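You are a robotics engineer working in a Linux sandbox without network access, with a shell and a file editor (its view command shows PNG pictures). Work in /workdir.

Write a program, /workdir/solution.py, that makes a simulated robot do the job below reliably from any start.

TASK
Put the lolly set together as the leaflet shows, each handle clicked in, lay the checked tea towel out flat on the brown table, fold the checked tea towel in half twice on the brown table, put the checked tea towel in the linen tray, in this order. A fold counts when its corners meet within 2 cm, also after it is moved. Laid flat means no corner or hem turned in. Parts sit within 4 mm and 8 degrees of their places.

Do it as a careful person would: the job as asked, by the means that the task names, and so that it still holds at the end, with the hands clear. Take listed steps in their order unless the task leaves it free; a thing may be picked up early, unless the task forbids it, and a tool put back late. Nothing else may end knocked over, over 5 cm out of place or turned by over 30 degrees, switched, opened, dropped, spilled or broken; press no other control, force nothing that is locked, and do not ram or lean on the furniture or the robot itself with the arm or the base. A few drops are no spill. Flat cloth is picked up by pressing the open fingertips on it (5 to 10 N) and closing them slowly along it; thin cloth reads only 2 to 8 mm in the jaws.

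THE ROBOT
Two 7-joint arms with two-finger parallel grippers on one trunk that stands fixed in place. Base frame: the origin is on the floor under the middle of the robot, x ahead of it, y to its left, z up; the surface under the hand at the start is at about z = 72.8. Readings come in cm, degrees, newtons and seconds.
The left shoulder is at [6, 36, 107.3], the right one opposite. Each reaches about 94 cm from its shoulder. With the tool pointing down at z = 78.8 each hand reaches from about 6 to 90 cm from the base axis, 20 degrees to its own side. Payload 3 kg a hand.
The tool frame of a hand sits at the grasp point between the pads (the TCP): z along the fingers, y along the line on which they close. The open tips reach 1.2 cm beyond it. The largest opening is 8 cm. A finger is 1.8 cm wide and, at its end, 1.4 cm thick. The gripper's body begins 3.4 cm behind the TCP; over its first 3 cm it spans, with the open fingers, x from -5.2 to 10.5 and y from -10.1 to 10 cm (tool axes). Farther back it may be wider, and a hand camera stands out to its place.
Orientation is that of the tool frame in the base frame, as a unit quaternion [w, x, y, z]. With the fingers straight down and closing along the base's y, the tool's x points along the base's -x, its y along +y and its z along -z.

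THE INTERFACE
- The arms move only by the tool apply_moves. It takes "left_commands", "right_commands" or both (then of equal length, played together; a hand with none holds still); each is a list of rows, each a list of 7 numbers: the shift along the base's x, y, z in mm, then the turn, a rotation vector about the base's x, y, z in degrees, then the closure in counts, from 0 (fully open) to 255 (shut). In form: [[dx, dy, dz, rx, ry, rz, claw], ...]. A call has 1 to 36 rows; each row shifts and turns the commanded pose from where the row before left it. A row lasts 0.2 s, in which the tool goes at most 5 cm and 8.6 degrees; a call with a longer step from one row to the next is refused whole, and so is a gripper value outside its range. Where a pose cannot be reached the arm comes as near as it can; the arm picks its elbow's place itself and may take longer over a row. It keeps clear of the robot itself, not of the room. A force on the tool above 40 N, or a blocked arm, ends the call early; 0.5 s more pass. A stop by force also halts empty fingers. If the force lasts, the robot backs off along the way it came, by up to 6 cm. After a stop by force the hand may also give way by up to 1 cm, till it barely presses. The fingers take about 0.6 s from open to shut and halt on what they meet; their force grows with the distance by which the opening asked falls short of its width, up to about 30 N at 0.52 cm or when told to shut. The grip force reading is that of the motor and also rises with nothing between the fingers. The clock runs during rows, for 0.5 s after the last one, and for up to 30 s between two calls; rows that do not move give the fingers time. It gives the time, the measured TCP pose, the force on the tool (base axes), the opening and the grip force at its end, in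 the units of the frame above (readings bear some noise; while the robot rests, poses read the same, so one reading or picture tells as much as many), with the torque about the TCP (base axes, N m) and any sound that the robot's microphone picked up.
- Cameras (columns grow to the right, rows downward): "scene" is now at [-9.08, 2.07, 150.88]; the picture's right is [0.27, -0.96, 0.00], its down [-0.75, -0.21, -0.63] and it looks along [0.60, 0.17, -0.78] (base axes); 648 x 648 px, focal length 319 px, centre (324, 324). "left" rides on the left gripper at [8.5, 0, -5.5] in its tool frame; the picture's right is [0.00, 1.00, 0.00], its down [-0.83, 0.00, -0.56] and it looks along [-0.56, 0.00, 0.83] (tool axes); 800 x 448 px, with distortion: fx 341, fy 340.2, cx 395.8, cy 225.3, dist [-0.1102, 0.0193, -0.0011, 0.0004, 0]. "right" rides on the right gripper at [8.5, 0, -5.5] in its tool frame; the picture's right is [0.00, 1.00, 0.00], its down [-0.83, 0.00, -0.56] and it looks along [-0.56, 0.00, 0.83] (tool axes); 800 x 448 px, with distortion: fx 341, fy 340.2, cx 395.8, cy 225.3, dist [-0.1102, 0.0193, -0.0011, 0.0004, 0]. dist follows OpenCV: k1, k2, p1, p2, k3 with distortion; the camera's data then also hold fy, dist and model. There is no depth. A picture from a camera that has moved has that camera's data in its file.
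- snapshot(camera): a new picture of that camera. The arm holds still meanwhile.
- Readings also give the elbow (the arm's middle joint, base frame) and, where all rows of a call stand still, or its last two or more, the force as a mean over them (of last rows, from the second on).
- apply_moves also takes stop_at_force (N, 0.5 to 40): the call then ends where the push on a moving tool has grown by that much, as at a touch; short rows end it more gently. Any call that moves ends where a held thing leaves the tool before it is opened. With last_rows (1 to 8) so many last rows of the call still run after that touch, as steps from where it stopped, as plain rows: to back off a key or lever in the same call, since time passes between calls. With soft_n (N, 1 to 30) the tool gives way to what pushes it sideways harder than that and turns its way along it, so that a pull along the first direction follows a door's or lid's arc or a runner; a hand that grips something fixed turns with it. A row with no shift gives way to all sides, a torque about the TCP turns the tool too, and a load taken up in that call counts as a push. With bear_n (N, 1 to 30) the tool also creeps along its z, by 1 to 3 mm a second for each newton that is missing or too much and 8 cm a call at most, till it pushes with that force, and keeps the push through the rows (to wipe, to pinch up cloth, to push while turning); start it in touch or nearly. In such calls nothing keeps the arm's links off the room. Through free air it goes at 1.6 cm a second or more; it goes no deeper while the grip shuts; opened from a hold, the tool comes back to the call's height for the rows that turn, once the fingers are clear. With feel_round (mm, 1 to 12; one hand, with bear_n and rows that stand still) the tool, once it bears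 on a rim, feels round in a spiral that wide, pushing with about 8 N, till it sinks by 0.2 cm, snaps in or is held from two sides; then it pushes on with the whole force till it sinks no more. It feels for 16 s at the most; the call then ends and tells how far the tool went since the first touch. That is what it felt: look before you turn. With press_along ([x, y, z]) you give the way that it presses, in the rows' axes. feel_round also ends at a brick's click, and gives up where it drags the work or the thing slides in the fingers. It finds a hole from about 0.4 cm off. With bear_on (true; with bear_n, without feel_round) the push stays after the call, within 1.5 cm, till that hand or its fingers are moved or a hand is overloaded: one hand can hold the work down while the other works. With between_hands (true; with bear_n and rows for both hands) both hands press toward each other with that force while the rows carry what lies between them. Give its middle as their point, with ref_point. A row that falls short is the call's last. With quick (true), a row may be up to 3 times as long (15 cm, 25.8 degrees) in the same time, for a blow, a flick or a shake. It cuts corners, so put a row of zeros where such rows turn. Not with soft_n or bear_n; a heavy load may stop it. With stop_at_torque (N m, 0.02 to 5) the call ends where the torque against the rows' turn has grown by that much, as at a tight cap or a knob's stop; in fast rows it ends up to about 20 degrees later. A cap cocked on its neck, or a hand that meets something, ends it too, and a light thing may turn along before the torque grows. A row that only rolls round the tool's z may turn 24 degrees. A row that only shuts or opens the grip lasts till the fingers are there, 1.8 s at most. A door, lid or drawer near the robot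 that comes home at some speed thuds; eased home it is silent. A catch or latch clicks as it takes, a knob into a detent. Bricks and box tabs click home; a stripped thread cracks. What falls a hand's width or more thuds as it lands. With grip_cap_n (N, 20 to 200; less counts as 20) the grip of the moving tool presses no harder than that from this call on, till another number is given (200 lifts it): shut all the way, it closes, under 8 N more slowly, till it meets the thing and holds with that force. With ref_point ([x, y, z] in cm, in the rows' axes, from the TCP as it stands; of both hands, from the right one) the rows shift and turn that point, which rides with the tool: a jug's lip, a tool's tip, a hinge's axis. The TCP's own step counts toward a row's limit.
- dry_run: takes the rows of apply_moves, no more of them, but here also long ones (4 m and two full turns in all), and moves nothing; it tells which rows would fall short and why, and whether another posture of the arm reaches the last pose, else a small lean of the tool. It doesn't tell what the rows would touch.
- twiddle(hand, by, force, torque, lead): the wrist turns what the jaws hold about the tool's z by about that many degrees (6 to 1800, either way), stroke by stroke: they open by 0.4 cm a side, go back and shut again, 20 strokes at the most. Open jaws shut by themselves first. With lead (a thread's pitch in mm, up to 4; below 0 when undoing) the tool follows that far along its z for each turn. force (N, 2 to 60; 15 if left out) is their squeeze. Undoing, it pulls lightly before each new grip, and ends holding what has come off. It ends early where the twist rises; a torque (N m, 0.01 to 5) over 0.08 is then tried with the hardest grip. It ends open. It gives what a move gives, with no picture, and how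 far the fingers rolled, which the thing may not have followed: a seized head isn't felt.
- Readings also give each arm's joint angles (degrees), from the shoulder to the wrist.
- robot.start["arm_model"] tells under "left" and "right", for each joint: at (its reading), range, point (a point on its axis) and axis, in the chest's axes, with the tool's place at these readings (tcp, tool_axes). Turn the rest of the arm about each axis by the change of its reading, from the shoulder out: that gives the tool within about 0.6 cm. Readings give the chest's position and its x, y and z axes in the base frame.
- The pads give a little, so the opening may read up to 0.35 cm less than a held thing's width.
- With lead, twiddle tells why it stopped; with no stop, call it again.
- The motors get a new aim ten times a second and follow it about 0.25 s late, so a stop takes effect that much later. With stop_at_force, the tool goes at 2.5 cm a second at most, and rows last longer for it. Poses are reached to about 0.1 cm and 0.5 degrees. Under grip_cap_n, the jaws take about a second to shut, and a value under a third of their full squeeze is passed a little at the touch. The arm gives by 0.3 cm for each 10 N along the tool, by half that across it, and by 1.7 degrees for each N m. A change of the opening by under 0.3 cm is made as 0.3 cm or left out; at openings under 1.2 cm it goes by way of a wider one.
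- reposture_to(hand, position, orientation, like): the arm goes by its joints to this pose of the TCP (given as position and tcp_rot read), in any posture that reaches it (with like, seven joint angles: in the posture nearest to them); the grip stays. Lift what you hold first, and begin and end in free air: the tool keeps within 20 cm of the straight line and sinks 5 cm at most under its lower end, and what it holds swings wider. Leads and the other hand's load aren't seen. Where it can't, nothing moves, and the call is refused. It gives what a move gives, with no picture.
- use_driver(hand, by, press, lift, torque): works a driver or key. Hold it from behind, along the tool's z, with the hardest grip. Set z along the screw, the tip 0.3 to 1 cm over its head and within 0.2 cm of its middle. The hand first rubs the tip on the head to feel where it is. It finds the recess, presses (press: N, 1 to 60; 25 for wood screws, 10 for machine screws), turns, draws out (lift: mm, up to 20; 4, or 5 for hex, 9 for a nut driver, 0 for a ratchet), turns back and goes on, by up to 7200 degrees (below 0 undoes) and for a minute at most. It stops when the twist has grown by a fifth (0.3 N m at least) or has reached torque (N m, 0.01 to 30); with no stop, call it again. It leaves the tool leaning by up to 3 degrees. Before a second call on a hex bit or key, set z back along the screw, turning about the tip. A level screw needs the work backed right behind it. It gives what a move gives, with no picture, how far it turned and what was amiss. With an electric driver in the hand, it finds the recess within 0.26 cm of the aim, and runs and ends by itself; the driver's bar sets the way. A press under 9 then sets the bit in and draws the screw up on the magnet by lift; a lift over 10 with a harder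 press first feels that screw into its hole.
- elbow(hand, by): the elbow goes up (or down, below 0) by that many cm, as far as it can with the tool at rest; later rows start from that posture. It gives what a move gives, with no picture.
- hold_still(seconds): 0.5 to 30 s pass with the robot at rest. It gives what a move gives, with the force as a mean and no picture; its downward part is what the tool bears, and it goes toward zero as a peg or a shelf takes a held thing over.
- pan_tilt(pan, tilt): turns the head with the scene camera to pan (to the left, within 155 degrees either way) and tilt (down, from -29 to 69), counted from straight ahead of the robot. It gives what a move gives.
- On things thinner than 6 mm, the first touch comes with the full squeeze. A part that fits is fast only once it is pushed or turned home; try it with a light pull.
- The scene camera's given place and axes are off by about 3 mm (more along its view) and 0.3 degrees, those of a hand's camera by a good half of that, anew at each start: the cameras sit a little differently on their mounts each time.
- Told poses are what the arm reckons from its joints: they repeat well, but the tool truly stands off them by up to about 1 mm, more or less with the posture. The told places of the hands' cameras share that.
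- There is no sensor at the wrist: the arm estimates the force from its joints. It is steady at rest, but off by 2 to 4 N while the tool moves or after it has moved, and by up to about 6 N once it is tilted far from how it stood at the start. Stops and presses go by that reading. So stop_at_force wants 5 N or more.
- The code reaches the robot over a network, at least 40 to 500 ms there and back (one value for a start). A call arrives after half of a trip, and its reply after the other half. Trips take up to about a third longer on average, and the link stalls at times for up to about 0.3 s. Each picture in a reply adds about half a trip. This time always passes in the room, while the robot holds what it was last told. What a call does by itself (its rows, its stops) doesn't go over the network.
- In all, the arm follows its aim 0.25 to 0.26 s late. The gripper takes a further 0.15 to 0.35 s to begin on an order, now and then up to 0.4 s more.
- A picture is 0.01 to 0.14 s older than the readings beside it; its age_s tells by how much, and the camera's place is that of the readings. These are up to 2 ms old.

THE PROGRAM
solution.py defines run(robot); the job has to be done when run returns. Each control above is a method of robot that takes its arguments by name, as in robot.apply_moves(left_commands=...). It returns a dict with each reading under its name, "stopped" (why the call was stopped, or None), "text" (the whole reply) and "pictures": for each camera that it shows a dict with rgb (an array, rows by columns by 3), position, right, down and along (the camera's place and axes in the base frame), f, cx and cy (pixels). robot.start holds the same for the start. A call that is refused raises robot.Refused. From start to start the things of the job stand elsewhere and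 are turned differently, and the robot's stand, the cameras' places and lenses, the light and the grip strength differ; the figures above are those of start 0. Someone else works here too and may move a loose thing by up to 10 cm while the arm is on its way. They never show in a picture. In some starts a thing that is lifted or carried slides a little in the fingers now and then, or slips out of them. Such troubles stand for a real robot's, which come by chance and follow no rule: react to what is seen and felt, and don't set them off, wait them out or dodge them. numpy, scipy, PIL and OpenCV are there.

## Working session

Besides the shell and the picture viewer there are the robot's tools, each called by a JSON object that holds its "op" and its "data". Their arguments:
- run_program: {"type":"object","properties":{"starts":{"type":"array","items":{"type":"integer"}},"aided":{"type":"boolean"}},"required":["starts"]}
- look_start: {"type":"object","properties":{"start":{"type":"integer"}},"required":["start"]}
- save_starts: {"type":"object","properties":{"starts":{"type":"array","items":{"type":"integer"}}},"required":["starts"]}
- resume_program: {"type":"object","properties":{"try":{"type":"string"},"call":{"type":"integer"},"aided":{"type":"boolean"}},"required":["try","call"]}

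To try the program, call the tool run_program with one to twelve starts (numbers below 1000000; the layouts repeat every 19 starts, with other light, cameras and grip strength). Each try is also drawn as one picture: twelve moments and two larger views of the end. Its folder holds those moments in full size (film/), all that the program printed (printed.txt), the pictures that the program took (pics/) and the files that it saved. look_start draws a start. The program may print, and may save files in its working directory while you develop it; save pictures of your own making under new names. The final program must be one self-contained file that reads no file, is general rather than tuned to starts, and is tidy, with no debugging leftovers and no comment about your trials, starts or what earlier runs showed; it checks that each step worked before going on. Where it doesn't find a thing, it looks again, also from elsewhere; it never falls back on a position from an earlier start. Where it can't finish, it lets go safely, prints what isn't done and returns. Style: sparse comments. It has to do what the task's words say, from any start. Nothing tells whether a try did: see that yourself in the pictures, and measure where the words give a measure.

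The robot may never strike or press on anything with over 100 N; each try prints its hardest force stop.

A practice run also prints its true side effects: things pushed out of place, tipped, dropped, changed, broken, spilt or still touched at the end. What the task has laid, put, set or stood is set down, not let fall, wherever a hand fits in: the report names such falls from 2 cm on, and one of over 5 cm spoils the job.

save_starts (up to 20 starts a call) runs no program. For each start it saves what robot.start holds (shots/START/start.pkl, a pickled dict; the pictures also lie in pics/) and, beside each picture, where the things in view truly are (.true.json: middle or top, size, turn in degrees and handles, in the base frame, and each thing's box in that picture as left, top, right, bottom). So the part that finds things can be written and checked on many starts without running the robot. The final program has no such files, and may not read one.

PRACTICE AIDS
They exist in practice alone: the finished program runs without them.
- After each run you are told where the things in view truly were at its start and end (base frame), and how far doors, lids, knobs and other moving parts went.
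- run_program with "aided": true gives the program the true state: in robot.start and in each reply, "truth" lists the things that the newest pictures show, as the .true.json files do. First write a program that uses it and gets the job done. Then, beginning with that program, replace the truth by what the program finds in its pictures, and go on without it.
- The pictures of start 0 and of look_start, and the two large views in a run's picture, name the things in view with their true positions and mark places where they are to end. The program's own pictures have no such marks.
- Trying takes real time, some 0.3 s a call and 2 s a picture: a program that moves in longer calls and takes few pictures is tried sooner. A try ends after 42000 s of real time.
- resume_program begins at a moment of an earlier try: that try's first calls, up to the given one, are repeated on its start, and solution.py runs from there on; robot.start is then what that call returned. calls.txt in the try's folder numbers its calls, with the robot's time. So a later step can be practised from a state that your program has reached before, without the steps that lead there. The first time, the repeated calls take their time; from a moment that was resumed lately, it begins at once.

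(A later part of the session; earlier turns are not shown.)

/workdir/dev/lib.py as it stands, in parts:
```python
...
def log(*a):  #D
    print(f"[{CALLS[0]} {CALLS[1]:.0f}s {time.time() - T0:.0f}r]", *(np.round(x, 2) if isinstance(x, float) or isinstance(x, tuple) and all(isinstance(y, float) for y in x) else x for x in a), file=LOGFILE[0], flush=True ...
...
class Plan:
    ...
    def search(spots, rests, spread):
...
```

```bash
cd /workdir; cat src/33_flat.py; cat src/90_run.py src/01_dev.py src/95_dev.py
```

```text
class Flattening(Towel):
    """Brushes open what is turned in on top of the towel, and turns the towel over to get at what is tucked under."""

    ROLL_ROOM = 20

    def flatten(self):
        corners, tips, *_ = self.inspect(closely=False)
        for tip, inward in zip(tips[2:], inwards_of(corners)[2:]):
            self.splay(tip + 6 * inward, inward)
        brushed = False
        for _ in range(PAR.get("rounds", 9)):
            corners, tips, strokes, even = self.inspect()
            if even and not strokes:
                return corners
            brushed = bool(strokes) and not brushed
            self.brush(corners.mean(0), strokes) if brushed else self.turn_over(corners, tips)
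        raise Failure("the towel does not come to lie flat")

    def brush(self, middle, strokes):
        for start, end in strokes:
            if not self.skim(start, end):
                shift = 6 * np.sign((middle - start) @ self.way(1, 0)) * self.way(1, 0)
                self.slide(middle, shift)
                self.skim(start + shift, end + shift)
                self.slide(middle + shift, -shift)

    def inspect(self, closely=True):
        """Where the corners should be, the points of the towel nearest to them, the strokes it needs and whether its sides are right."""
        outline = self.overview()
        pose, length, width = outline.sheet()
        corners, rim = apply(pose, np.sign(CORNERS) * [width / 2, length / 2, 0]), cKDTree(outline.points)
        lacks, nearest = rim.query(corners)
        tips, share, even = outline.points[nearest], outline.area / (LONG * SHORT), False
        true(self, f"SHEET {share:.2f} {length:.1f} {width:.1f} corners {lacks} at {apply(inverse(self.site), pose[:3, 3])[:2]} {gap(pose, self.site)[1]:.0f} |", None)  #D
        if share < 0.7 or gap(pose, self.site)[1] > 30:
            raise Failure("the towel has not opened out")
        if closely and share > 0.88 and lacks.max() < 3.5:
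            with contextlib.suppress(Failure):
                corners, lacks = self.measure(corners)
                tips = corners + lacks[:, None] * inwards_of(corners)
                even = np.abs(sides_of(corners) - [LONG, SHORT] * 2).max() < 1.3
        strokes = [(tip + (lack + 4.5) * inward, tip - (lack + 1.5) * inward)
                 for tip, inward, lack in zip(tips, inwards_of(corners), lacks) if lack > 0.7]
        for first, last in zip(outline.points[nearest], np.roll(outline.points[nearest], -1, 0)):
            hem, inward = np.linspace(first, last, 20)[2:-2], unit(np.cross(last - first, Z))
            dents = rim.query(hem)[0] * ~outline.covers(hem)
            if dents.max() > 1.5:
                log("   hem", apply(inverse(self.site), hem[dents.argmax()]), dents.max())  #D
                strokes.append((hem[dents.argmax()] + (2 * dents.max() + 4) * inward, hem[dents.argmax()] - 2 * inward))
        return corners, tips, strokes, even

    def stand(self, spot, ridges, width, stroke=0 * X):
        """Sets that hand on a spot which stands there best, if any; returns it."""
        options = [(stance, hand) for hand in HANDS for ridge in ridges for stance in self.stances(hand, spot, ridge, width, stroke)[:1]]
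        for stance, hand in sorted(options, key=lambda option: option[0].cost + self.rig.arms[option[1]].span(spot) / 100)[:3]:
            with contextlib.suppress(Failure):
                self.room.park([OTHER[hand]])
                self.touch({hand: stance}, [width])
                log("   stand", hand, apply(inverse(self.site), spot)[:2], f"cost {stance.cost:.1f} lean {angle_between(stance.tool[:3, 2], -Z):.0f} touch {self.rig.place(hand)[2] - stance.tool[2, 3]:.2f}")  #D
                return hand
        log("   NO STANCE", apply(inverse(self.site), spot)[:2], len(options))  #D
        return None

    def splay(self, spot, ridge):
        """Opens the jaws on the cloth to either side of the ridge that a pinch has left."""
        rig, hand = self.rig, self.stand(spot, [ridge], 3.0)
        if hand:
            rig.play({hand: [rig.pose(hand)] * 14}, [3, 3, *np.linspace(3, OPEN, 10), OPEN, OPEN], bear_n=4, press_along=[0, 0, -1])
            rig.move(hand, shifted(rig.pose(hand), 5 * Z), speed=1.5)

    def skim(self, start, end):
        """Runs the fingertips just over a single layer, so that they push open what lies on top of it; tells whether they could."""
        rig = self.rig
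        hand = self.stand(start, [rot(Z, turn) @ (end - start) for turn in (0, 45, 90, 135)], 0.0, end - start)
        if hand:
            tool = shifted(rig.pose(hand), 0.22 * Z)
            rig.move(hand, [tool, tool, shifted(tool, end - start)], speed=0.7)
            rig.move(hand, shifted(rig.pose(hand), 5 * Z), speed=1.5)
            true(self, "skimmed", hand)  #D
        return bool(hand)

    def slide(self, middle, shift):
        rig, spot = self.rig, middle + 3 * unit(shift)
        self.touch(self.pinch_plan({h: (spot + 14 * self.way(0, SIDE[h]), self.way(1, 0), 0.0) for h in HANDS})[1], [0.0, 0.0])
        rig.move_both({h: shifted(rig.pose(h), shift) for h in HANDS}, speed=0.8, settle=2, bear_n=4, press_along=[0, 0, -1])
        rig.move_both({h: shifted(rig.pose(h), 5 * Z) for h in HANDS}, speed=1.5)

    def turn_over(self, corners, tips):
        """Lifts the towel by two ridges along its far hem and lays it down again from behind."""
        far = midway(*corners[:2])
        halves = {h: SIDE[h] * (norm(corners[0] - corners[1]) / 2 - max(3.1, 1 + 1.4 * norm(tip - corner)))
                  for h, corner, tip in zip(HANDS, corners, tips)}
        options = [{h: (apply(far, [-3.8 - back, halves[h], 0]), -SIDE[h] * far[:3, 1], 5.0) for h in HANDS} for back in (0, 3.5, 7)]
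        k = int(np.argmin([self.pinch_plan(grips)[0] + k for k, grips in enumerate(options)]))
        if k:
            self.slide(corners.mean(0), -3.5 * k * far[:3, 0])
        log("FLIP", k, halves)  #D
        self.pinch(options[k])
        for stops in ((-2, 12), (-12, 36), (18, 38), (22, 34)), ((14, 28), (self.near + 10, 5), (self.near + 5, 0.6)):
            self.carry({h: [(self.at(ahead, halves[h] - 0.2 * SIDE[h], height), self.way(0, -SIDE[h])) for ahead, height in stops]
                        for h in HANDS}, speed=2.5, smooth=3, settle=7)
        self.release(HANDS, 3.0)
        for left in halves.values():
            self.skim(self.at(self.near + 13, left), self.at(self.near - 1, left))


# ---------------------------------------------------------------- the job

def put_towel_away(room):
    home, rim = locate_tray(room), Rim(room)
    room.rig.grip(HANDS, 0.0, grip_cap_n=200)
    rim.feel()
    for _ in range(PAR.get("tries", 3)):
        corners = Spreading(room).spread()
        folding = Folding(room)
        try:
            side = rim.fold_again(*folding.near_end(folding.check_half(folding.fold_once(corners))))
            rim.draw_out(side)
            room.park()
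            berth = rim.berth()
            errs(rim, "FOLD2")  #D
            slide_tray(room, berth @ frame(R=rot(Z, 90)))
            rim.lay_in(berth)
            return
        except Failure as trouble:
            true(folding, f"TROUBLE {trouble}")  #D
            folding.put_down()
            rim.put_down()
        finally:
            room.park()
            errs(rim, "TRAY")  #D
            slide_tray(room, home)
            errs(rim, "END")  #D
    raise Failure("the towel is not neatly folded in the tray")


def run(robot):
    robot = Spy(robot)  #D
    room = Room(Rig(robot))
    room.go({h: shifted(room.rig.pose(h), [-4, 0, 10]) for h in HANDS})
    room.park()
    room.calibrate_cameras()
    room.find_furniture()
    try:
        Assembly(room).run()
        room.park()
        dump(room, f'room{CALLS[0]}.pkl'); log("ASSEMBLED")  #D
        put_towel_away(room)
    except Failure as trouble:
        print("Not done:", trouble)
    room.park()
import time, pickle  #D
np.set_printoptions(precision=2, suppress=True, linewidth=220)  #D
T0, CALLS, LOGFILE = time.time(), [0, 0.0], [None]  #D
def log(*a):  #D
    print(f"[{CALLS[0]} {CALLS[1]:.0f}s {time.time() - T0:.0f}r]", *(np.round(x, 2) if isinstance(x, float) or isinstance(x, tuple) and all(isinstance(y, float) for y in x) else x for x in a), file=LOGFILE[0], flush=True)  #D
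PICS, LIMIT, PAR = [0], [5400], dict(spreads=3, tries=1, rounds=7)  #D
def note(kind, **k):  #D
    pickle.dump(dict(k, kind=kind, pic=PICS[0], call=CALLS[0]), open("notes.pkl", "ab"))  #D
def extra(rig):  #D
    return " | ".join(l for l in rig.state["text"].split("\n") if not l.startswith(("left_", "right_", "chest", "head", "clock")) and "joints allow" not in l)  #D
class Spy:  #D
    def __init__(self, robot):  #D
        self.robot, self.start, self.Refused, self.truth = robot, robot.start, robot.Refused, []  #D
        LOGFILE[0] = open("log.txt", "w")  #D
    def __getattr__(self, name):  #D
        def call(**k):  #D
            CALLS[0] += 1  #D
            if time.time() - T0 > LIMIT[0]: raise TimeoutError  #D
            r = getattr(self.robot, name)(**k)  #D
            CALLS[1] = r.get("clock", CALLS[1]) or CALLS[1]  #D
            if name == "snapshot":  #D
                PICS[0] += 1  #D
                self.truth = r.get("truth") or []  #D
            return r  #D
        return call  #D
def dump(room, name, **more):  #D
    t = lambda x: None if x is None else (x.shape.name, x.pose)  #D
    pickle.dump(dict({k: t(getattr(room, k)) for k in ("table", "tray", "leaflet", "stand", "block")}, loose=[t(x) for x in room.loose], seated={k: t(x) for k, x in room.seated.items()}, heap=room.heap, errors=room.rig.mount_errors, mounts=room.rig.mounts, start={k: v for k, v in room.rig.robot.start.items() if k not in ('pictures', 'text', 'truth')}, **more), open(name, "wb"))  #D
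def tell(rig, text, camera=None):  #D
    camera and rig.look(camera)  #D
    t = [t for t in rig.robot.truth if t["name"] == "checked tea towel"]  #D
    log(text, *(("| true", " ".join("%.1f,%.1f,%.1f" % tuple(c) for c in t[0]["own_corners"]), t[0]["lies_open"]) if t else ()))  #D
    return np.array(t[0]["own_corners"]) if t else None  #D
def true(S, tag, cam="scene"):  #D
    cam and S.rig.look(cam); t = [t for t in S.rig.robot.truth if t["name"] == "checked tea towel"]  #D
    c = np.array(t[0]["own_corners"]) if t else np.zeros((0, 3))  #D
    log(tag, " ".join("%.1f,%.1f,%.1f" % tuple(p) for p in apply(inverse(S.site), c)), t and t[0]["lies_open"], "tcp", *(np.round(apply(inverse(S.site), backed(S.rig.pose(h), -TIP)[:3, 3]), 1) for h in HANDS if h in S.held))  #D
    return np.array([at_height(p, S.room.z) for p in c])  #D
def errs(S, tag, cam="scene"):  #D
    cam and S.rig.look(cam); t = [t for t in S.rig.robot.truth if t["name"] == "checked tea towel"]  #D
    if not t: return log(tag, "unseen", [S.rig.opening(h) for h in HANDS])  #D
    c = apply(inverse(S.site), np.array(t[0]["own_corners"]))  #D
    near = ["%d%d:%.1f(%.1f,%.1f,%.1f)" % (i, j, norm(c[i] - c[j]), *(c[j] - c[i])) for i, j in itertools.combinations(range(4), 2) if norm(c[i] - c[j]) < 9]  #D
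    log(tag, " ".join("%.1f,%.1f,%.1f" % tuple(p) for p in c), *(near if len(near) < 3 else ["max %.1f" % norm(c[:, None] - c).max()]), [S.rig.opening(h) for h in HANDS])  #D


_run = run  #D
def run(robot):  #D
    import traceback  #D
    try: _run(robot)  #D
    except Exception as e: log(traceback.format_exc()); print("EXC", repr(e)[:80])  #D
```

```bash
cd /workdir; cat src/30_cloth.py src/34_fold.py; cat dev/v4.py dev/ll.sh dev/pk.sh dev/bx.sh; ls runs | tail -14
```

```text
# ---------------------------------------------------------------- seeing the towel

def sides_of(corners):
    return norm(np.roll(corners, -1, 0) - corners)


def inwards_of(corners):
    return unit(unit(np.roll(corners, 1, 0) - corners) + unit(np.roll(corners, -1, 0) - corners))


class Corner:
    def __init__(self, tip, inward, angle):
        self.tip, self.inward, self.angle = tip, inward, angle


class Outline:
    """The towel's rim as a picture shows it on the table, anticlockwise in even steps."""

    STEP = 0.25

    def __init__(self, room, picture, height=0.2):
        self.plan = plan = Plan(room.table.pose, (-1, 66), (-62, 62), 0.2)
        points = plan.points + height * Z
        pixels = picture.project(points)
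        seen = picture.inside(pixels, 2) & (picture.depth(points) > 0)
        seen &= sample(room.hidden(picture).astype(np.uint8), pixels, cv2.INTER_NEAREST) == 0
        stripes = sample(colour_map(picture, "check"), pixels)
        cloth = morph(seen & (np.maximum(sample(colour_map(picture, "cloth"), pixels), stripes) > 0.5), cv2.MORPH_OPEN, 1)
        self.mask = ndimage.binary_fill_holes(largest(cloth, stripes + 0.01))
        self.area = float(self.mask.sum() * plan.cell ** 2)
        if self.area < 2 or self.area > 60 and stripes[self.mask].mean() < 0.02:
            raise Failure("the towel is not to be seen")
        self.shade = np.log(sample(picture.rgb[..., 0], pixels) + 8.0, dtype=np.float32)
        self.hems = plan.points[self.mask & morph(morph(seen & ~cloth, cv2.MORPH_OPEN, 5), cv2.MORPH_DILATE, 1)]
        rim = cv2.findContours(self.mask.astype(np.uint8), cv2.RETR_EXTERNAL, cv2.CHAIN_APPROX_NONE)[0][0][::-1, 0]
        rim = ndimage.gaussian_filter1d(rim.astype(float), 1.0, axis=0, mode="wrap")
        way = np.concatenate([[0], np.cumsum(norm(np.diff(rim, axis=0)))]) * plan.cell
        rim = np.column_stack([np.interp(np.arange(0, way[-1], self.STEP), way, c) for c in rim.T])
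        self.points = plan.place(rim)
        self.sure = sample(ndimage.binary_erosion(seen, iterations=3).astype(np.uint8), rim, cv2.INTER_NEAREST) > 0

    def covers(self, points):
        return sample(self.mask.astype(np.uint8), self.plan.cells(points), cv2.INTER_NEAREST) > 0

    def corners(self, blunt=130):
        """The tips of the rim, with the way into the cloth and the angle between the edges."""
        reach = int(5 / self.STEP)
        ahead, behind = (unit(sum(np.roll(self.points, -side * k, 0) - self.points for k in range(2, reach, 2)))
                         for side in (1, -1))
        angles = np.degrees(np.arctan2(np.cross(ahead, behind)[:, 2], (ahead * behind).sum(1))) % 360
        tips = (angles == ndimage.minimum_filter1d(angles, reach, mode="wrap")) & (angles < blunt)
        tips &= ndimage.minimum_filter1d(self.sure, reach + 1, mode="wrap")
        return [Corner(self.points[k], rot(Z, angles[k] / 2) @ ahead[k], angles[k]) for k in np.flatnonzero(tips)]

    def weave(self, spot, radius):
        """The direction of the stripes round a spot, as a bearing between -45 and 45."""
        near = (norm(self.plan.points - spot) < radius) & morph(self.mask, cv2.MORPH_ERODE, 3)
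        offsets, turns = self.plan.points[near] - spot, np.arange(0, 180, 3)
        if len(offsets) < 100:
            raise Failure("the towel does not lie where it was drawn")
        shades = (self.shade[near] - self.shade[near].mean()) * np.cos(norm(offsets) / radius * np.pi / 2)
        phases = 2j * np.pi * offsets @ np.array([heading(turn) for turn in turns]).T
        strength = np.max([np.abs(shades @ np.exp(phases / period)) for period in (3.2, 3.6, 4.0, 4.4)], axis=0)
        return np.degrees(np.angle(strength ** 4 @ np.exp(4j * np.radians(turns)))) / 4

    def sheet(self):
        """Frame and size of the least rectangle round the towel."""
        middle, turn, length, width = rectangle(self.points)
        return frame(middle, rot(Z, wrap(turn - 90, 180))), length, width

    def corner_like(self, tip, inward, within):
        """The corner that best matches the expected one."""
        near = [c for c in self.corners(150) if norm(c.tip - tip) < within and angle_between(c.inward, inward) < 75]
        if not near:
            raise Failure("a corner of the towel is not where it should be")
        return min(near, key=lambda c: (c.tip - tip) @ inward + 0.5 * norm(c.tip - tip) + max(c.angle - 95, 0) / 15)

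    def square(self, tip, inward):
        """Where the hems of a corner meet when they are drawn straight on, whatever becomes of the tip itself."""
        local = (self.hems - tip) @ np.column_stack([inward, np.cross(Z, inward), Z])
        local = local[(np.abs(norm(local) - 8.5) < 4) & (local[:, 0] > 0)]
        sides, fits = [local[side * local[:, 1] > 1] for side in (1, -1)], []
        if min(map(len, sides)) < 8:
            return tip
        for turn in range(-24, 25, 2):
            normals = np.array([heading(turn - 45), heading(turn + 45)])
            offsets = [np.median(side @ normal) for side, normal in zip(sides, normals)]
            misfit = sum(np.minimum(np.abs(s @ n - o), 0.5).mean() for s, n, o in zip(sides, normals, offsets))
            fits.append((misfit, (np.array(offsets) - 0.1) @ normals))
        misfit, meeting = min(fits, key=lambda f: f[0])
        return tip + rot(Z, bearing(inward)) @ meeting * (norm(meeting) < 3.5)

    def reach(self, tip, inward):
        """How far the cloth sticks out beyond a point near one of its corners."""
        return float(np.max((tip - self.hems[norm(self.hems - tip) < 4]) @ inward, initial=-4))

    def span(self, corner, depth):
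        """Middle and width of the cloth across a corner, as far in as fingers at that depth reach."""
        across, steps = np.cross(Z, corner.inward), np.arange(-4, 4.01, 0.2)
        lines = corner.tip + np.linspace(0, depth + 0.9, 8)[:, None, None] * corner.inward + steps[:, None] * across
        covered = np.append(steps[self.covers(lines).any(0)], 0.0)
        return corner.tip + depth * corner.inward + across * (covered.min() + covered.max()) / 2, np.ptp(covered)


class Folding(Towel):
    """Folds by lifting the towel at both ends of its middle line and laying it down to one side."""

    ROLL_ROOM = 20

    def crease(self, place, half, *stops):
        """Ways for hands that hold a crease along the y of a place."""
        return {h: [(apply(place, [ahead, SIDE[h] * half, height]), -SIDE[h] * place[:3, 1]) for ahead, height in stops] for h in HANDS}

    def awkward(self, place, half, *aheads):
        """A rough cost of holding a crease ahead of a place: arms stretched, cramped or passing over the other hand."""
        tips, lacks = {h: apply(place, [(ahead, SIDE[h] * half, 0) for ahead in aheads]) for h in HANDS}, []
        for hand, arm in self.rig.arms.items():
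            out, across = (tips[hand] - arm.shoulder) * [1, 1, 0], tips[OTHER[hand]] - tips[hand]
            aside = -SIDE[hand] * np.cross(unit(out), across)[:, 2]
            lacks += [(norm(out) - 76) / 8, (38 - norm(out)) / 10, ((out * across).sum(1) < 0) * (19 - aside) / 5]
        return (np.maximum(lacks, 0) ** 2).sum(0).max()

    def strain(self, ways, plan):
        """How awkward it is for the arms to follow their ways from given stances."""
        try:
            return np.mean([cost for cost, _ in self.track(ways, plan)])
        except Failure:
            return np.inf

    def stroke_off(self, way, stroke, width):
        """Opens the jaws on the move, so that the rear fingers lay the pinched ridges flat."""
        rows = {hand: [] for hand in HANDS}
        for share, hand in itertools.product((0.25, 0.5, 0.75, 1, 1, 1), HANDS):
            self.rig.asked[hand] = share * width
            rows[hand].append(self.rig.row(hand, stroke / 12 * way))
        self.rig.send(rows)
        left, right = map(self.tips, HANDS)
        with contextlib.suppress(Failure):
            self.carry(self.crease(midway(left, right), norm(left - right) / 2, (stroke / 2, 1)), speed=1.0, smooth=1, settle=0)
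        self.held.clear()
        self.rig.move_both({hand: shifted(backed(self.rig.pose(hand), 3), 3 * Z) for hand in HANDS}, speed=1.0)

    def half_places(self):
        """Places for the first crease, best first: the towel has to slide from there to the rim."""
        room, options = self.room, []
        things, lane = cKDTree(room.obstacles()[:, :2]), LANE.skin[LANE.skin[:, 2] < 0.1]
        for ahead, left, turn in itertools.product((3, 7), range(-4, 36, 2), range(-90, 91, 15)):
            place = room.rim @ frame(left * Y, rot(Z, turn)) @ frame(-HALF.mean(0))
            place = shifted(place, (ahead - room.rim_distance(apply(place, HALF)).min()) * room.rim[:3, 0])
            side = self.near_end(apply(place, HALF))[0]
            free = [things.query(apply(blend(side, room.rim, share), lane)[:, :2])[0].min() for share in (0, 0.25, 0.5, 0.75)]
            cost = self.awkward(place, 16.5, -24, 0) + self.awkward(side, 10.5, 4) + norm(np.divide(gap(side, room.rim), (60, 60))) ** 2
            options.append((cost + tightness(free[0] - 2, 5.0) + tightness(min(free) - 0.5, 2.0), place))
        return [option for option in sorted(options, key=lambda option: option[0])[:12] if option[0] < np.inf]

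    def near_end(self, corners):
        """The end of the folded towel that faces the rim, and the hand on the side of its hems."""
        ends = (midway(*corners[[2, 1]]), "left"), (midway(*corners[[0, 3]]), "right")
        return min(ends, key=lambda end: gap(end[0], self.room.rim)[1])

    def lifting(self, start, top, half, height):
        shares = ((0, 0.25), (0.33, 0.65), (0.67, 0.9), (1, 1))
        return joined(*(self.crease(blend(start, top, across), half, (0, up * height)) for across, up in shares))

    def fold_once(self, corners):
        """Returns the corners of the folded towel, those of the crease first."""
        places, options = self.half_places(), []
        for grips in self.middle_grips(corners, 6.5, 1.3):
            cost, plan = self.pinch_plan(grips)
            start, half = midway(grips["left"][0], grips["right"][0]), norm(grips["left"][0] - grips["right"][0]) / 2
            for rank, place in places if plan else ():
                lift = self.lifting(start, place @ frame(-(1.15 * HALF_DROP + 4) * X), half, HALF_DROP + 4)
                lay = self.crease(place, half, (-17, HALF_DROP / 2 + 3.3), (-3, 2.5), (0, 1))
                options.append((cost + rank + self.strain(joined(lift, lay, self.crease(place, half, (6.5, 2))), plan), grips, lift, lay, place))
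        log("fold options", np.array([o[0] for o in options]), np.array([p[0] for p in places])[[0, -1]])  #D
        cost, *choice = min(options, key=lambda option: option[0], default=[np.inf])
        if cost == np.inf:
            raise Failure("the arms cannot fold the towel where it lies")
        grips, lift, lay, place = choice
        log("place", apply(inverse(self.site), place[:3, 3])[:2], round(bearing(place[:3, 0]) - bearing(self.site[:3, 0])))  #D
        # The lower layer comes out a little short when the crease rolls over.
        ahead = np.cross(grips["right"][1], Z)
        self.pinch({hand: (spot - FOLD_BIAS * ahead, *rest) for hand, (spot, *rest) in grips.items()})
        self.carry(lift, speed=2.0, smooth=3)
        self.rig.rest(2.0)
        errs(self, "up 1")  #D
        self.carry(lay, speed=2.0, smooth=3)
        self.stroke_off(place[:3, 0], 6.0, 6.0)
        return apply(place, HALF)

    def check_half(self, corners):
        corners, lacks = self.measure(corners, 0.4)
        errs(self, "FOLD1", None)  #D
        if np.abs(sides_of(corners) - [SHORT, LONG / 2] * 2).max() > 2.5:
            raise Failure("the first fold is askew")
        return corners


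def midway(left, right):
    """The level frame in the middle between two points, with its y toward the first."""
    return frame((left + right) / 2, rot(Z, bearing(left - right) - 90))


def joined(*ways):
    return {hand: [stop for way in ways for stop in way[hand]] for hand in HANDS}


# v4.py cols size pattern run[:i,j].. : the last picture taken at or before each matching log line
from v3 import *
def numbered(r):
    calls=[l for l in open(rundir(r+'*')+'/calls.txt') if 'snapshot' in l]
    fs=sorted(glob.glob(rundir(r+'*')+'/pics/*.png'),key=lambda f:int(os.path.basename(f).split('_')[0])); fs=[f for f in fs if not os.path.basename(f).startswith('000')]
    ns=[int(l.split()[0]) for l in calls][-len(fs):]; kinds=[l.split()[-1] for l in open(rundir(r+'*')+'/calls.txt')]
    off=max([i for i in range(len(kinds)) if kinds[i:i+3]==['snapshot','snapshot','hold_still']],default=0) if os.path.exists(rundir(r+'*')+'/room0.pkl') else 0
    return {n-off:f for n,f in zip(ns,fs)}
if __name__=='__main__':
  ims=[]; W=int(sys.argv[2])
  for r in sys.argv[4:]:
    r,*sel=r.split(':'); room=load_room(r+'*'); num=numbered(r)
    L=[l for l in open(rundir(r+'*')+'/log.txt') if re.search(sys.argv[3],l)]
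    if sel and sel[0]: L=L[slice(*map(int,sel[0].split('-')))] if '-' in sel[0][1:] else [L[int(i)] for i in sel[0].split(',') if int(i)<len(L)]
    for l in L:
        n=int(l[1:].split()[0]); p=load(num[max(k for k in num if k<=n)])
        if p.camera=='scene':
            m=colour_map(p,'check')>.5; m=largest(morph(m,cv2.MORPH_CLOSE,5)); P=p.on_plane(np.argwhere(m)[:,::-1],np.array([0,0,room.z]),Z); c=(P.min(0)+P.max(0))/2
            im=top(p,c,64,48,k=W/64,z=room.z+.2,yaw=bearing(room.table.pose[:3,0])) if np.ptp(P,axis=0).max()<75 else around(p,c,260,195,W/260).im
        else:
            box=[int(v) for v in sel[1].split(',')] if len(sel)>1 else (100,0,597,448); im=View(p,box,W/box[2]).im
        cv2.putText(im,os.path.basename(rundir(r+'*'))[9:]+' c%d '%n+l.split('] ',1)[1][:22],(4,14),0,.45,(0,255,255)); ims.append(im)
  tile(ims,int(sys.argv[1]))
#!/bin/bash
# ll.sh n [pattern]: logs of the last n tries
cd /workdir; date +%T; for r in $(ls runs | tail -$1); do echo "== $r"; grep -E "${2:-.}" runs/$r/log.txt | grep -v "stops so far" | cut -c1-${3:-200}; done
#!/bin/bash
# pk.sh cols size [sel] [box] [pattern]
cd /workdir/dev; python3 v4.py ${1:-5} ${2:-320} "${5:-PEEK|SHEET}" $(ls ../runs | tail -1):$3:${4:-160,60,480,360}
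#!/bin/bash
# bx.sh xfile "params"
cd /workdir/dev; echo "PAR=dict($2)" > /tmp/par.py; ./build.sh /tmp/ctx.py /tmp/par.py dev/xt.py dev/$1.py >/dev/null
095_start13
096_start13
098_start0
098_start10
098_start11
098_start12
098_start13
098_start14
098_start15
098_start16
098_start3
098_start5
098_start6
098_start9
```

```bash
cd /workdir; for r in 3 5 12 13 14 15 6 9 10 16; do echo "== $r"; grep -h -E "SHEET|taut|flaps|TROUBLE" runs/098_start$r/log.txt | head -5 | cut -c1-200; done
```

```text
== 3
[356 819s 1167r] flaps 22 | -4.8,-22.5,-0.0 3.8,-33.9,-0.0 -19.6,10.2,-0.0 7.5,22.6,8.5 0.6 tcp [ 7.5 21.5  7. ] [  7.6 -29.5   7. ]
[375 861s 1292r]    taut 48.97 0.8
[383 880s 1334r] SHEET 0.75 51.4 34.9 corners [ 0.42  4.28 10.32  0.42] at [-10.29  -4.16] 14 | -3.5,-32.5,0.1 -16.5,-23.4,-0.0 -21.0,24.9,0.1 13.2,16.4,-0.0 0.76 tcp
[399 922s 1401r] SHEET 0.75 51.2 35.0 corners [ 0.64  5.12 10.09  0.94] at [-10.58  -4.26] 13 | -3.9,-32.3,0.1 -18.0,-21.7,-0.0 -22.1,23.7,0.1 12.5,16.7,-0.0 0.77 tcp
[434 1026s 1561r] SHEET 0.70 51.4 33.5 corners [ 0.96  1.29 17.2   0.45] at [-15.93  -2.68] 21 | -9.7,-32.3,0.1 -23.8,-22.3,-2.3 -21.5,27.0,-0.0 8.9,14.8,0.1 0.75 tcp
== 5
[173 337s 382r] TROUBLE a handle has to be put down where there is more room
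[230 451s 503r] TROUBLE a handle has to be put down where there is more room
[405 856s 1267r] flaps 32 | 7.5,25.0,9.8 -18.1,11.4,-0.0 7.7,-25.1,5.3 -15.9,-14.0,-0.0 0.5 tcp [ 7.5 25.4  7. ] [  7.4 -25.5   7. ]
[423 900s 1400r]    taut 48.98 1.83
[431 918s 1441r] SHEET 0.85 51.4 33.3 corners [1.7  4.99 2.91 0.78] at [-5.36 -1.6 ] 2 | 10.7,22.6,-0.0 -20.6,24.7,-0.0 -18.8,-22.8,-0.0 2.4,-26.8,-0.0 0.84 tcp
== 12
[216 481s 597r] TROUBLE a handle has to be put down where there is more room
[391 936s 1469r] TROUBLE the towel does not lie where it was drawn -4.9,22.2,0.3 -6.6,20.4,0.1 1.9,31.0,0.1 9.9,29.8,1.1 0.22 tcp [ 8.5 29.5  7. ] [  8.6 -21.5   7.1]
[425 1053s 1789r] flaps -27 | -5.6,22.4,0.1 6.7,28.0,3.1 -18.4,-7.7,0.1 8.6,-21.9,8.7 0.54 tcp [ 8.6 29.6  7.1] [  8.5 -21.6   7. ]
[443 1102s 1940r]    taut 48.91 -0.4
[452 1121s 1985r] SHEET 0.74 48.8 35.2 corners [3.27 0.48 0.45 8.39] at [-7.8   2.92] 12 | 1.4,26.6,0.1 -12.2,24.0,1.7 -20.0,-24.9,0.5 14.3,-17.5,1.0 0.76 tcp
== 13
[357 777s 1282r] flaps 24 | 11.8,-28.2,8.5 -10.2,-19.1,-0.0 11.5,20.2,7.1 -13.1,10.5,-0.0 0.46 tcp [11.6 21.6  6.9] [ 11.5 -29.5   7. ]
[375 817s 1404r]    taut 48.94 0.59
[383 835s 1444r] SHEET 0.88 51.9 33.9 corners [0.59 3.16 4.37 1.08] at [-1.71 -0.31] 2 | -12.7,-24.8,0.3 9.5,-27.0,-0.0 13.6,24.0,-0.0 -17.9,24.7,0.4 0.86 tcp
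[399 878s 1519r] SHEET 0.87 51.7 34.1 corners [0.4  3.76 3.94 1.5 ] at [-1.97 -0.54] 1 | -14.5,-23.2,0.1 8.8,-27.0,-0.0 13.5,23.8,-0.0 -17.8,24.4,0.7 0.87 tcp
[434 962s 1660r] SHEET 0.87 51.7 33.1 corners [0.69 0.74 2.18 2.12] at [-3.37 -0.07] 1 | -16.2,-24.7,-0.0 12.6,-26.4,-0.0 8.2,23.6,0.2 -17.7,25.6,0.6 0.85 tcp
== 14
[174 332s 403r] TROUBLE a handle has to be put down where there is more room
[232 444s 522r] TROUBLE a handle has to be put down where there is more room
[389 792s 1095r] flaps -26 | -19.2,-9.8,0.0 8.9,-22.9,8.3 -3.4,21.4,0.0 8.6,28.3,0.0 0.58 tcp [ 8.9 29.4  7. ] [  8.9 -21.5   7. ]
[407 844s 1250r]    taut 48.96 0.41
[415 862s 1290r] SHEET 0.75 49.4 33.5 corners [5.36 1.03 0.55 7.4 ] at [-6.07  2.56] 10 | -20.1,-24.2,0.6 14.5,-17.7,0.0 -2.4,22.5,0.0 -9.1,22.1,0.0 0.75 tcp
== 15
[80 173s 222r] TROUBLE the mould has slid too far in the left hand
[249 543s 619r] TROUBLE a handle has to be put down where there is more room
[401 933s 1278r] flaps -28 | -10.7,-13.6,0.1 6.5,-24.7,9.3 -5.8,17.5,0.1 4.7,25.7,5.2 0.35 tcp [ 6.5 28.4  7. ] [  6.5 -22.7   7. ]
[406 942s 1308r] TROUBLE a corner of the towel is not where it should be -10.4,-13.7,0.1 10.6,-24.9,0.1 -5.9,18.1,0.1 4.7,25.8,5.1 0.41 tcp [ 6.5 28.4  7. ]
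[443 1062s 1644r] flaps 31 | 6.5,-23.6,8.3 -20.5,-7.2,0.1 6.5,30.2,7.4 -21.9,15.5,0.2 0.53 tcp [ 6.5 28.3  7. ] [  6.6 -22.6   7. ]
== 6
[208 393s 471r] TROUBLE a handle has to be put down where there is more room
[379 796s 1215r] flaps 34 | 7.0,-30.9,8.3 -20.7,-15.6,0.1 7.1,22.5,7.5 -18.8,7.7,0.4 0.56 tcp [ 7.1 21.5  6.9] [  7.  -29.4   7. ]
[396 838s 1342r]    taut 48.2 2.8
[404 856s 1383r] SHEET 0.99 69.9 37.7 corners [18.17  4.51  3.61  8.25] at [-5.09  8.43] 1 | -21.3,-24.6,0.1 8.3,-26.4,0.1 13.0,24.8,0.1 -21.9,24.0,0.1 0.88 tcp
[420 897s 1430r] SHEET 0.98 68.7 37.8 corners [17.22  5.26  3.71  7.56] at [-5.32  8.14] 2 | -23.6,-22.5,0.1 6.7,-26.5,0.1 13.2,24.6,0.1 -22.0,24.0,0.1 0.87 tcp
== 9
[213 485s 533r] TROUBLE a handle has to be put down where there is more room
[269 634s 730r] TROUBLE a funnel is not where it was
[287 693s 832r] TROUBLE a funnel is not where it was
[388 970s 1284r] flaps 21 | 8.9,-13.1,3.6 9.9,-25.0,7.1 -15.5,14.6,0.2 10.1,29.3,7.2 0.42 tcp [10.  27.3  6.9] [  9.9 -23.8   7. ]
[406 1016s 1417r]    taut 48.84 1.15
== 10
[207 421s 476r] TROUBLE a handle has to be put down where there is more room
[363 823s 1220r] flaps -37 | 9.9,-30.6,7.7 -17.8,-15.4,0.0 9.9,22.7,9.3 -17.3,8.5,0.2 0.48 tcp [ 9.9 21.5  7. ] [  9.9 -29.5   7. ]
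[380 863s 1336r]    taut 48.25 1.41
[389 884s 1375r] SHEET 1.01 61.4 38.5 corners [9.59 1.92 3.99 5.79] at [-2.3   3.72] 2 | 15.5,-26.4,0.0 -19.4,-24.3,0.4 -17.7,26.0,1.9 14.9,25.4,0.0 0.93 tcp
[404 921s 1441r] SHEET 0.99 62.6 37.4 corners [11.13  2.5   4.78  6.17] at [-2.29  3.94] 5 | 15.7,-26.1,0.0 -19.2,-24.1,0.0 -19.7,24.3,0.0 12.9,25.6,0.0 0.93 tcp
== 16
[78 182s 211r] TROUBLE the mould has slid too far in the left hand
[212 493s 554r] TROUBLE a move was stopped: stopped in row 10 (right hand): the held thing left the tool; the commanded pose is now the measured one
[267 624s 704r] TROUBLE a handle has to be put down where there is more room
[318 752s 850r] TROUBLE the handle does not go into its place
[348 824s 927r] TROUBLE the handle is not to be seen in the right hand
```

```bash
cd /workdir/dev; python3 v4.py 4 400 "SHEET" 098_start3:0 098_start5:0 098_start12:0 098_start13:0 098_start14:0 098_start15:0 098_start6:0 098_start10:0 098_start9:0 098_start16:0
```

```text
(no output)
```

View /workdir/dev/a.png

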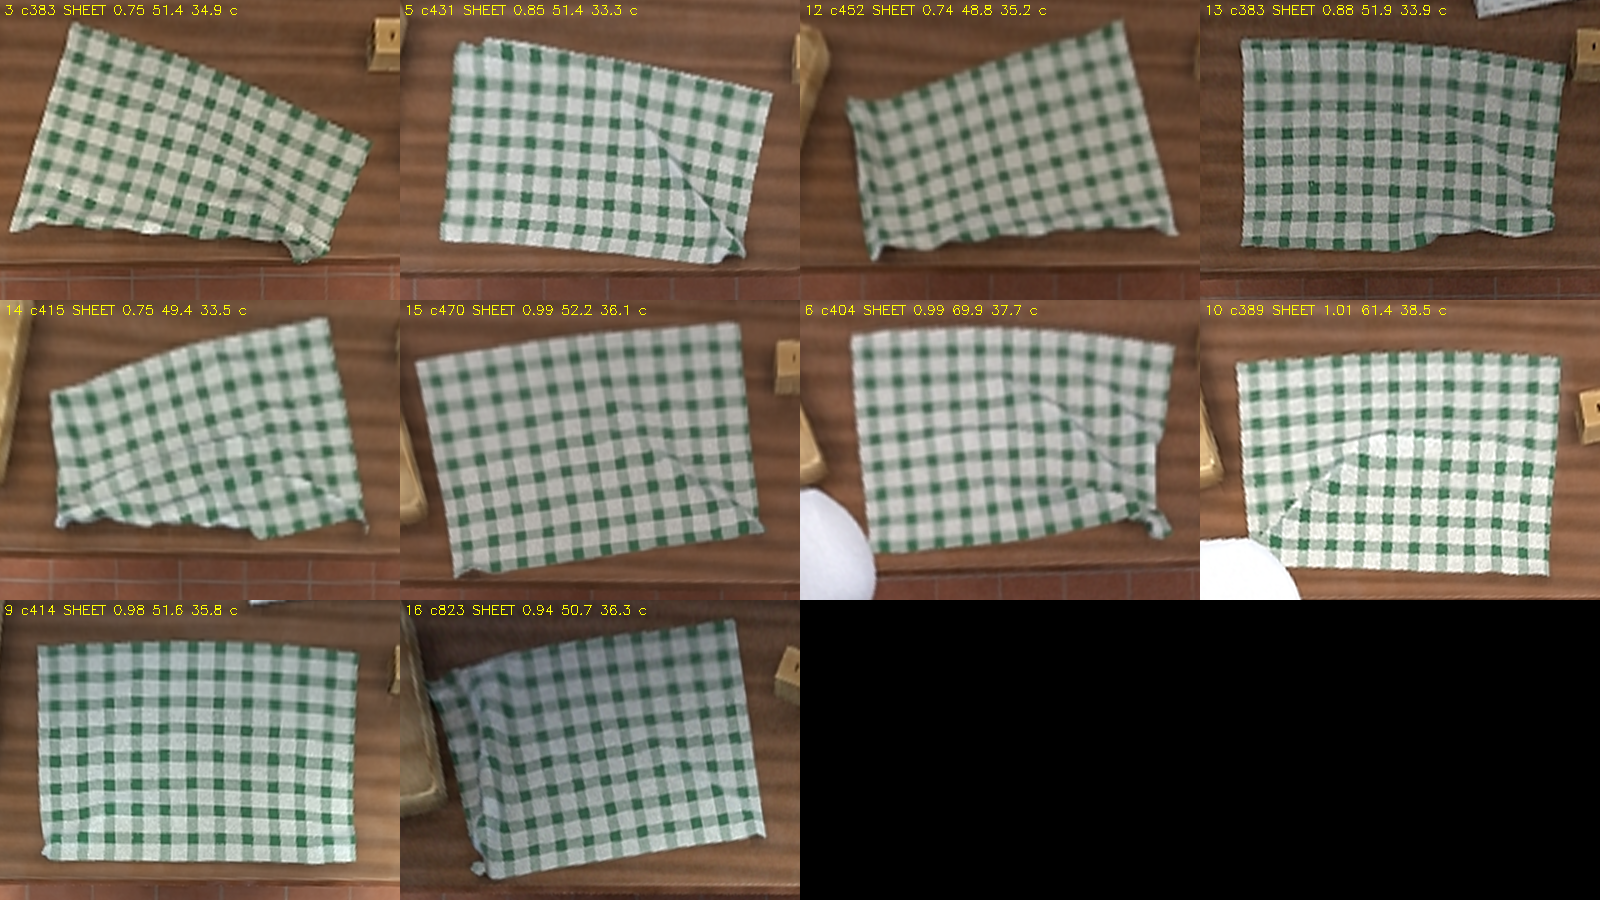

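```bash
cd /workdir/dev; python3 v4.py 5 320 "SHEET|skimmed" 098_start13:0-20; grep -E "SHEET|skimmed|FLIP|stand|NO ST|measured" ../runs/098_start13/log.txt | head -44 | cut -c1-150
```

```text
[51 98s 162r]   stand 0.82 [ 0.16 -0.03  0.  ] 0.28
[53 100s 164r]   stand 0.85 [0.03 0.02 0.  ] 0.09
[86 169s 247r]   stand 0.84 [-0.04 -0.04  0.  ] 0.26
[88 170s 249r]   stand 0.93 [-0.01 -0.01  0.  ] 0.07
[121 239s 348r]   stand 0.92 [-0.05  0.01  0.  ] 0.08
[123 240s 349r]   stand 0.86 [-0.02 -0.    0.  ] 0.02
[157 306s 421r]   stand 0.91 [-0.11 -0.    0.  ] 0.67
[159 308s 423r]   stand 0.89 [-0.    0.01  0.  ] 0.02
[192 374s 498r]   stand 0.87 [ 0.02 -0.01  0.  ] 0.13
[194 376s 501r]   stand 0.93 [ 0.02 -0.    0.  ] 0.04
[228 447s 583r]   stand 0.9 [0.02 0.04 0.  ] 0.1
[230 448s 586r]   stand 0.87 [0.01 0.01 0.  ] 0.07
[264 555s 778r]   stand 0.92 [-0.14 -0.03  0.  ] 0.08
[266 557s 780r]   stand 0.89 [-0.02  0.    0.  ] 0.05
[284 590s 814r] slide stand [ 63.08 -24.64  75.23] [ 61.28 -34.72  73.12] [9.94 0.13]
[383 835s 1444r] SHEET 0.88 51.9 33.9 corners [0.59 3.16 4.37 1.08] at [-1.71 -0.31] 2 | -12.7,-24.8,0.3 9.5,-27.0,-0.0 13.6,24.0,-0.0 -17.9,24.7,0.4 
[387 846s 1464r]    stand right [-10.85 -20.3 ] cost 0.0 lean 0 touch 0.23
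[394 866s 1495r]    stand left [-13.3   20.79] cost 0.2 lean 0 touch 0.06
[399 878s 1519r] SHEET 0.87 51.7 34.1 corners [0.4  3.76 3.94 1.5 ] at [-1.97 -0.54] 1 | -14.5,-23.2,0.1 8.8,-27.0,-0.0 13.5,23.8,-0.0 -17.8,24.4,0.7 
[399 878s 1520r]    NO STANCE [  5.16 -20.15] 0
[407 898s 1562r]    NO STANCE [ -0.84 -20.15] 0
[420 926s 1612r]    stand right [-11.09 -17.01] cost 0.0 lean 0 touch 0.13
[423 933s 1627r] skimmed -16.2,-24.7,-0.0 12.6,-26.4,-0.0 8.2,23.6,0.2 -17.4,25.4,0.7 0.84 tcp
[428 950s 1643r]    stand left [-13.14  20.44] cost 0.6 lean 24 touch 0.03
[431 955s 1655r] skimmed -16.2,-24.7,-0.0 12.6,-26.4,-0.0 8.2,23.6,0.2 -17.7,25.6,0.6 0.85 tcp
[434 962s 1660r] SHEET 0.87 51.7 33.1 corners [0.69 0.74 2.18 2.12] at [-3.37 -0.07] 1 | -16.2,-24.7,-0.0 12.6,-26.4,-0.0 8.2,23.6,0.2 -17.7,25.6,0.6 
[434 962s 1660r] FLIP 0 {'left': np.float64(22.73827781677246), 'right': np.float64(-22.73827781677246)}
[453 1023s 1784r]    stand left [-3.5  22.74] cost 0.5 lean 12 touch 0.09
[456 1030s 1799r] skimmed 16.9,-22.0,0.5 -8.4,-25.0,0.5 -19.5,23.6,1.7 8.1,28.0,-0.0 0.83 tcp
[461 1048s 1814r]    stand right [ -3.5  -22.74] cost 0.0 lean 0 touch 0.18
[464 1055s 1828r] skimmed 6.1,-27.5,0.5 -19.0,-24.6,0.3 -19.1,24.1,2.0 10.3,23.6,-0.0 0.8 tcp
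[467 1062s 1833r] SHEET 0.78 51.5 30.8 corners [0.54 1.59 2.72 0.76] at [-6.02 -0.6 ] 2 | 6.1,-27.5,0.5 -19.0,-24.6,0.3 -19.1,24.1,2.0 10.3,23.6,-0.0 
[467 1062s 1833r]    NO STANCE [  2.92 -21.62] 0
[480 1094s 1891r]    stand right [ -3.08 -21.62] cost 0.0 lean 0 touch 0.16
[483 1100s 1902r] skimmed 0.1,-27.6,0.4 -22.7,-23.3,-13.0 -21.7,25.5,-8.6 5.1,23.1,-0.0 0.73 tcp
[497 1136s 1952r]    stand left [-15.18 -18.9 ] cost 0.0 lean 0 touch 0.05
[500 1142s 1966r] skimmed 5.9,-27.5,0.4 -22.9,-24.0,-7.4 -23.2,25.4,-3.1 9.0,23.6,-0.0 0.87 tcp
[505 1161s 1984r]    stand right [-16.78  21.1 ] cost 0.0 lean 0 touch 0.20
[508 1166s 1996r] skimmed 5.9,-27.5,0.4 -22.9,-24.0,-7.4 -23.2,25.5,-3.1 9.0,23.6,-0.0 0.87 tcp
[513 1186s 2014r]    stand left [-9.37 -3.31] cost 0.0 lean 0 touch 0.03
[516 1192s 2030r] skimmed 5.9,-27.4,0.4 -22.9,-24.1,-7.4 -23.2,25.5,-3.1 9.0,23.6,-0.0 0.87 tcp
[519 1199s 2034r] SHEET 0.81 52.6 29.4 corners [1.69 1.58 2.15 0.14] at [-6.27 -0.25] 1 | 5.9,-27.4,0.4 -22.9,-24.1,-7.4 -23.2,25.5,-3.1 9.0,23.6,-0.0
[519 1199s 2035r] FLIP 0 {'left': np.float64(22.95327290703253), 'right': np.float64(-23.118429135840785)}
[537 1259s 2162r]    stand left [-3.5  22.95] cost 0.5 lean 12 touch 0.06
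```

View /workdir/dev/a.png

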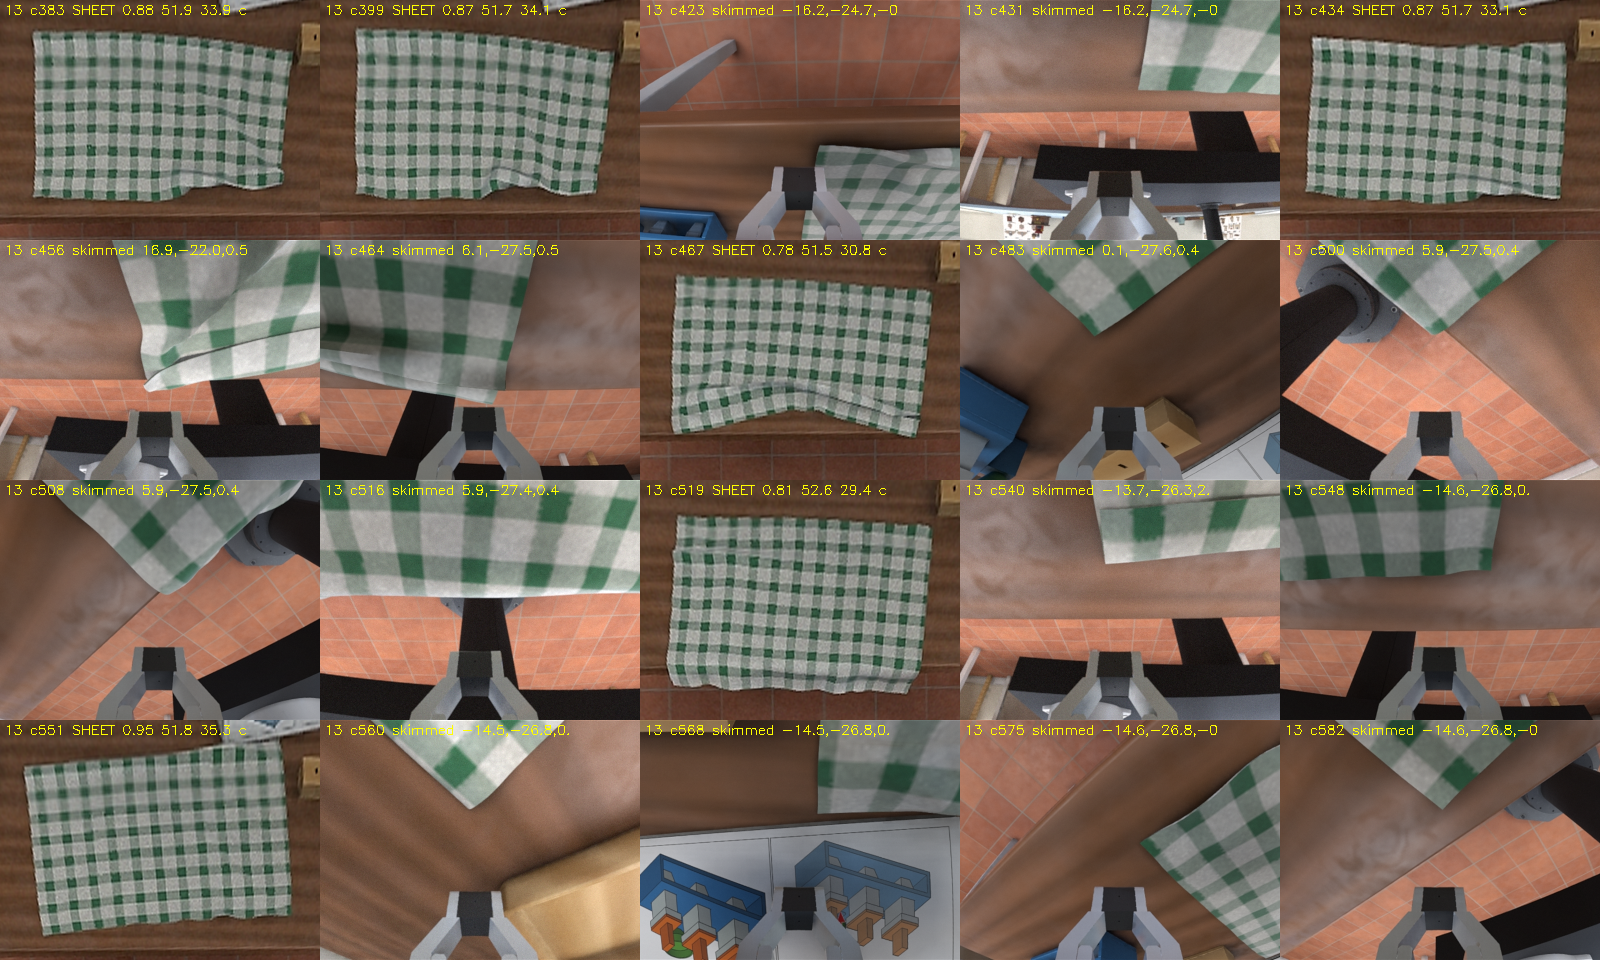

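```bash
cd /workdir/dev; cat > /tmp/sel.py <<'E'
import sys,re
out=[]
for r in (3,5,12,14,15,6,9,10,16):
    L=[l for l in open(f'/workdir/runs/098_start{r}/log.txt') if re.search('SHEET|FLIP',l)]
    idx=[];k=-1
    for i,l in enumerate(L):
        if 'SHEET' in l: k+=1
        elif i+1<len(L) and len(idx)<4: idx+=[k,k+1]
    if idx: out.append(f"098_start{r}:"+",".join(map(str,idx)))
print(*out)
E
python3 v4.py 6 300 "SHEET" $(python3 /tmp/sel.py)
```

```text
(no output)
```

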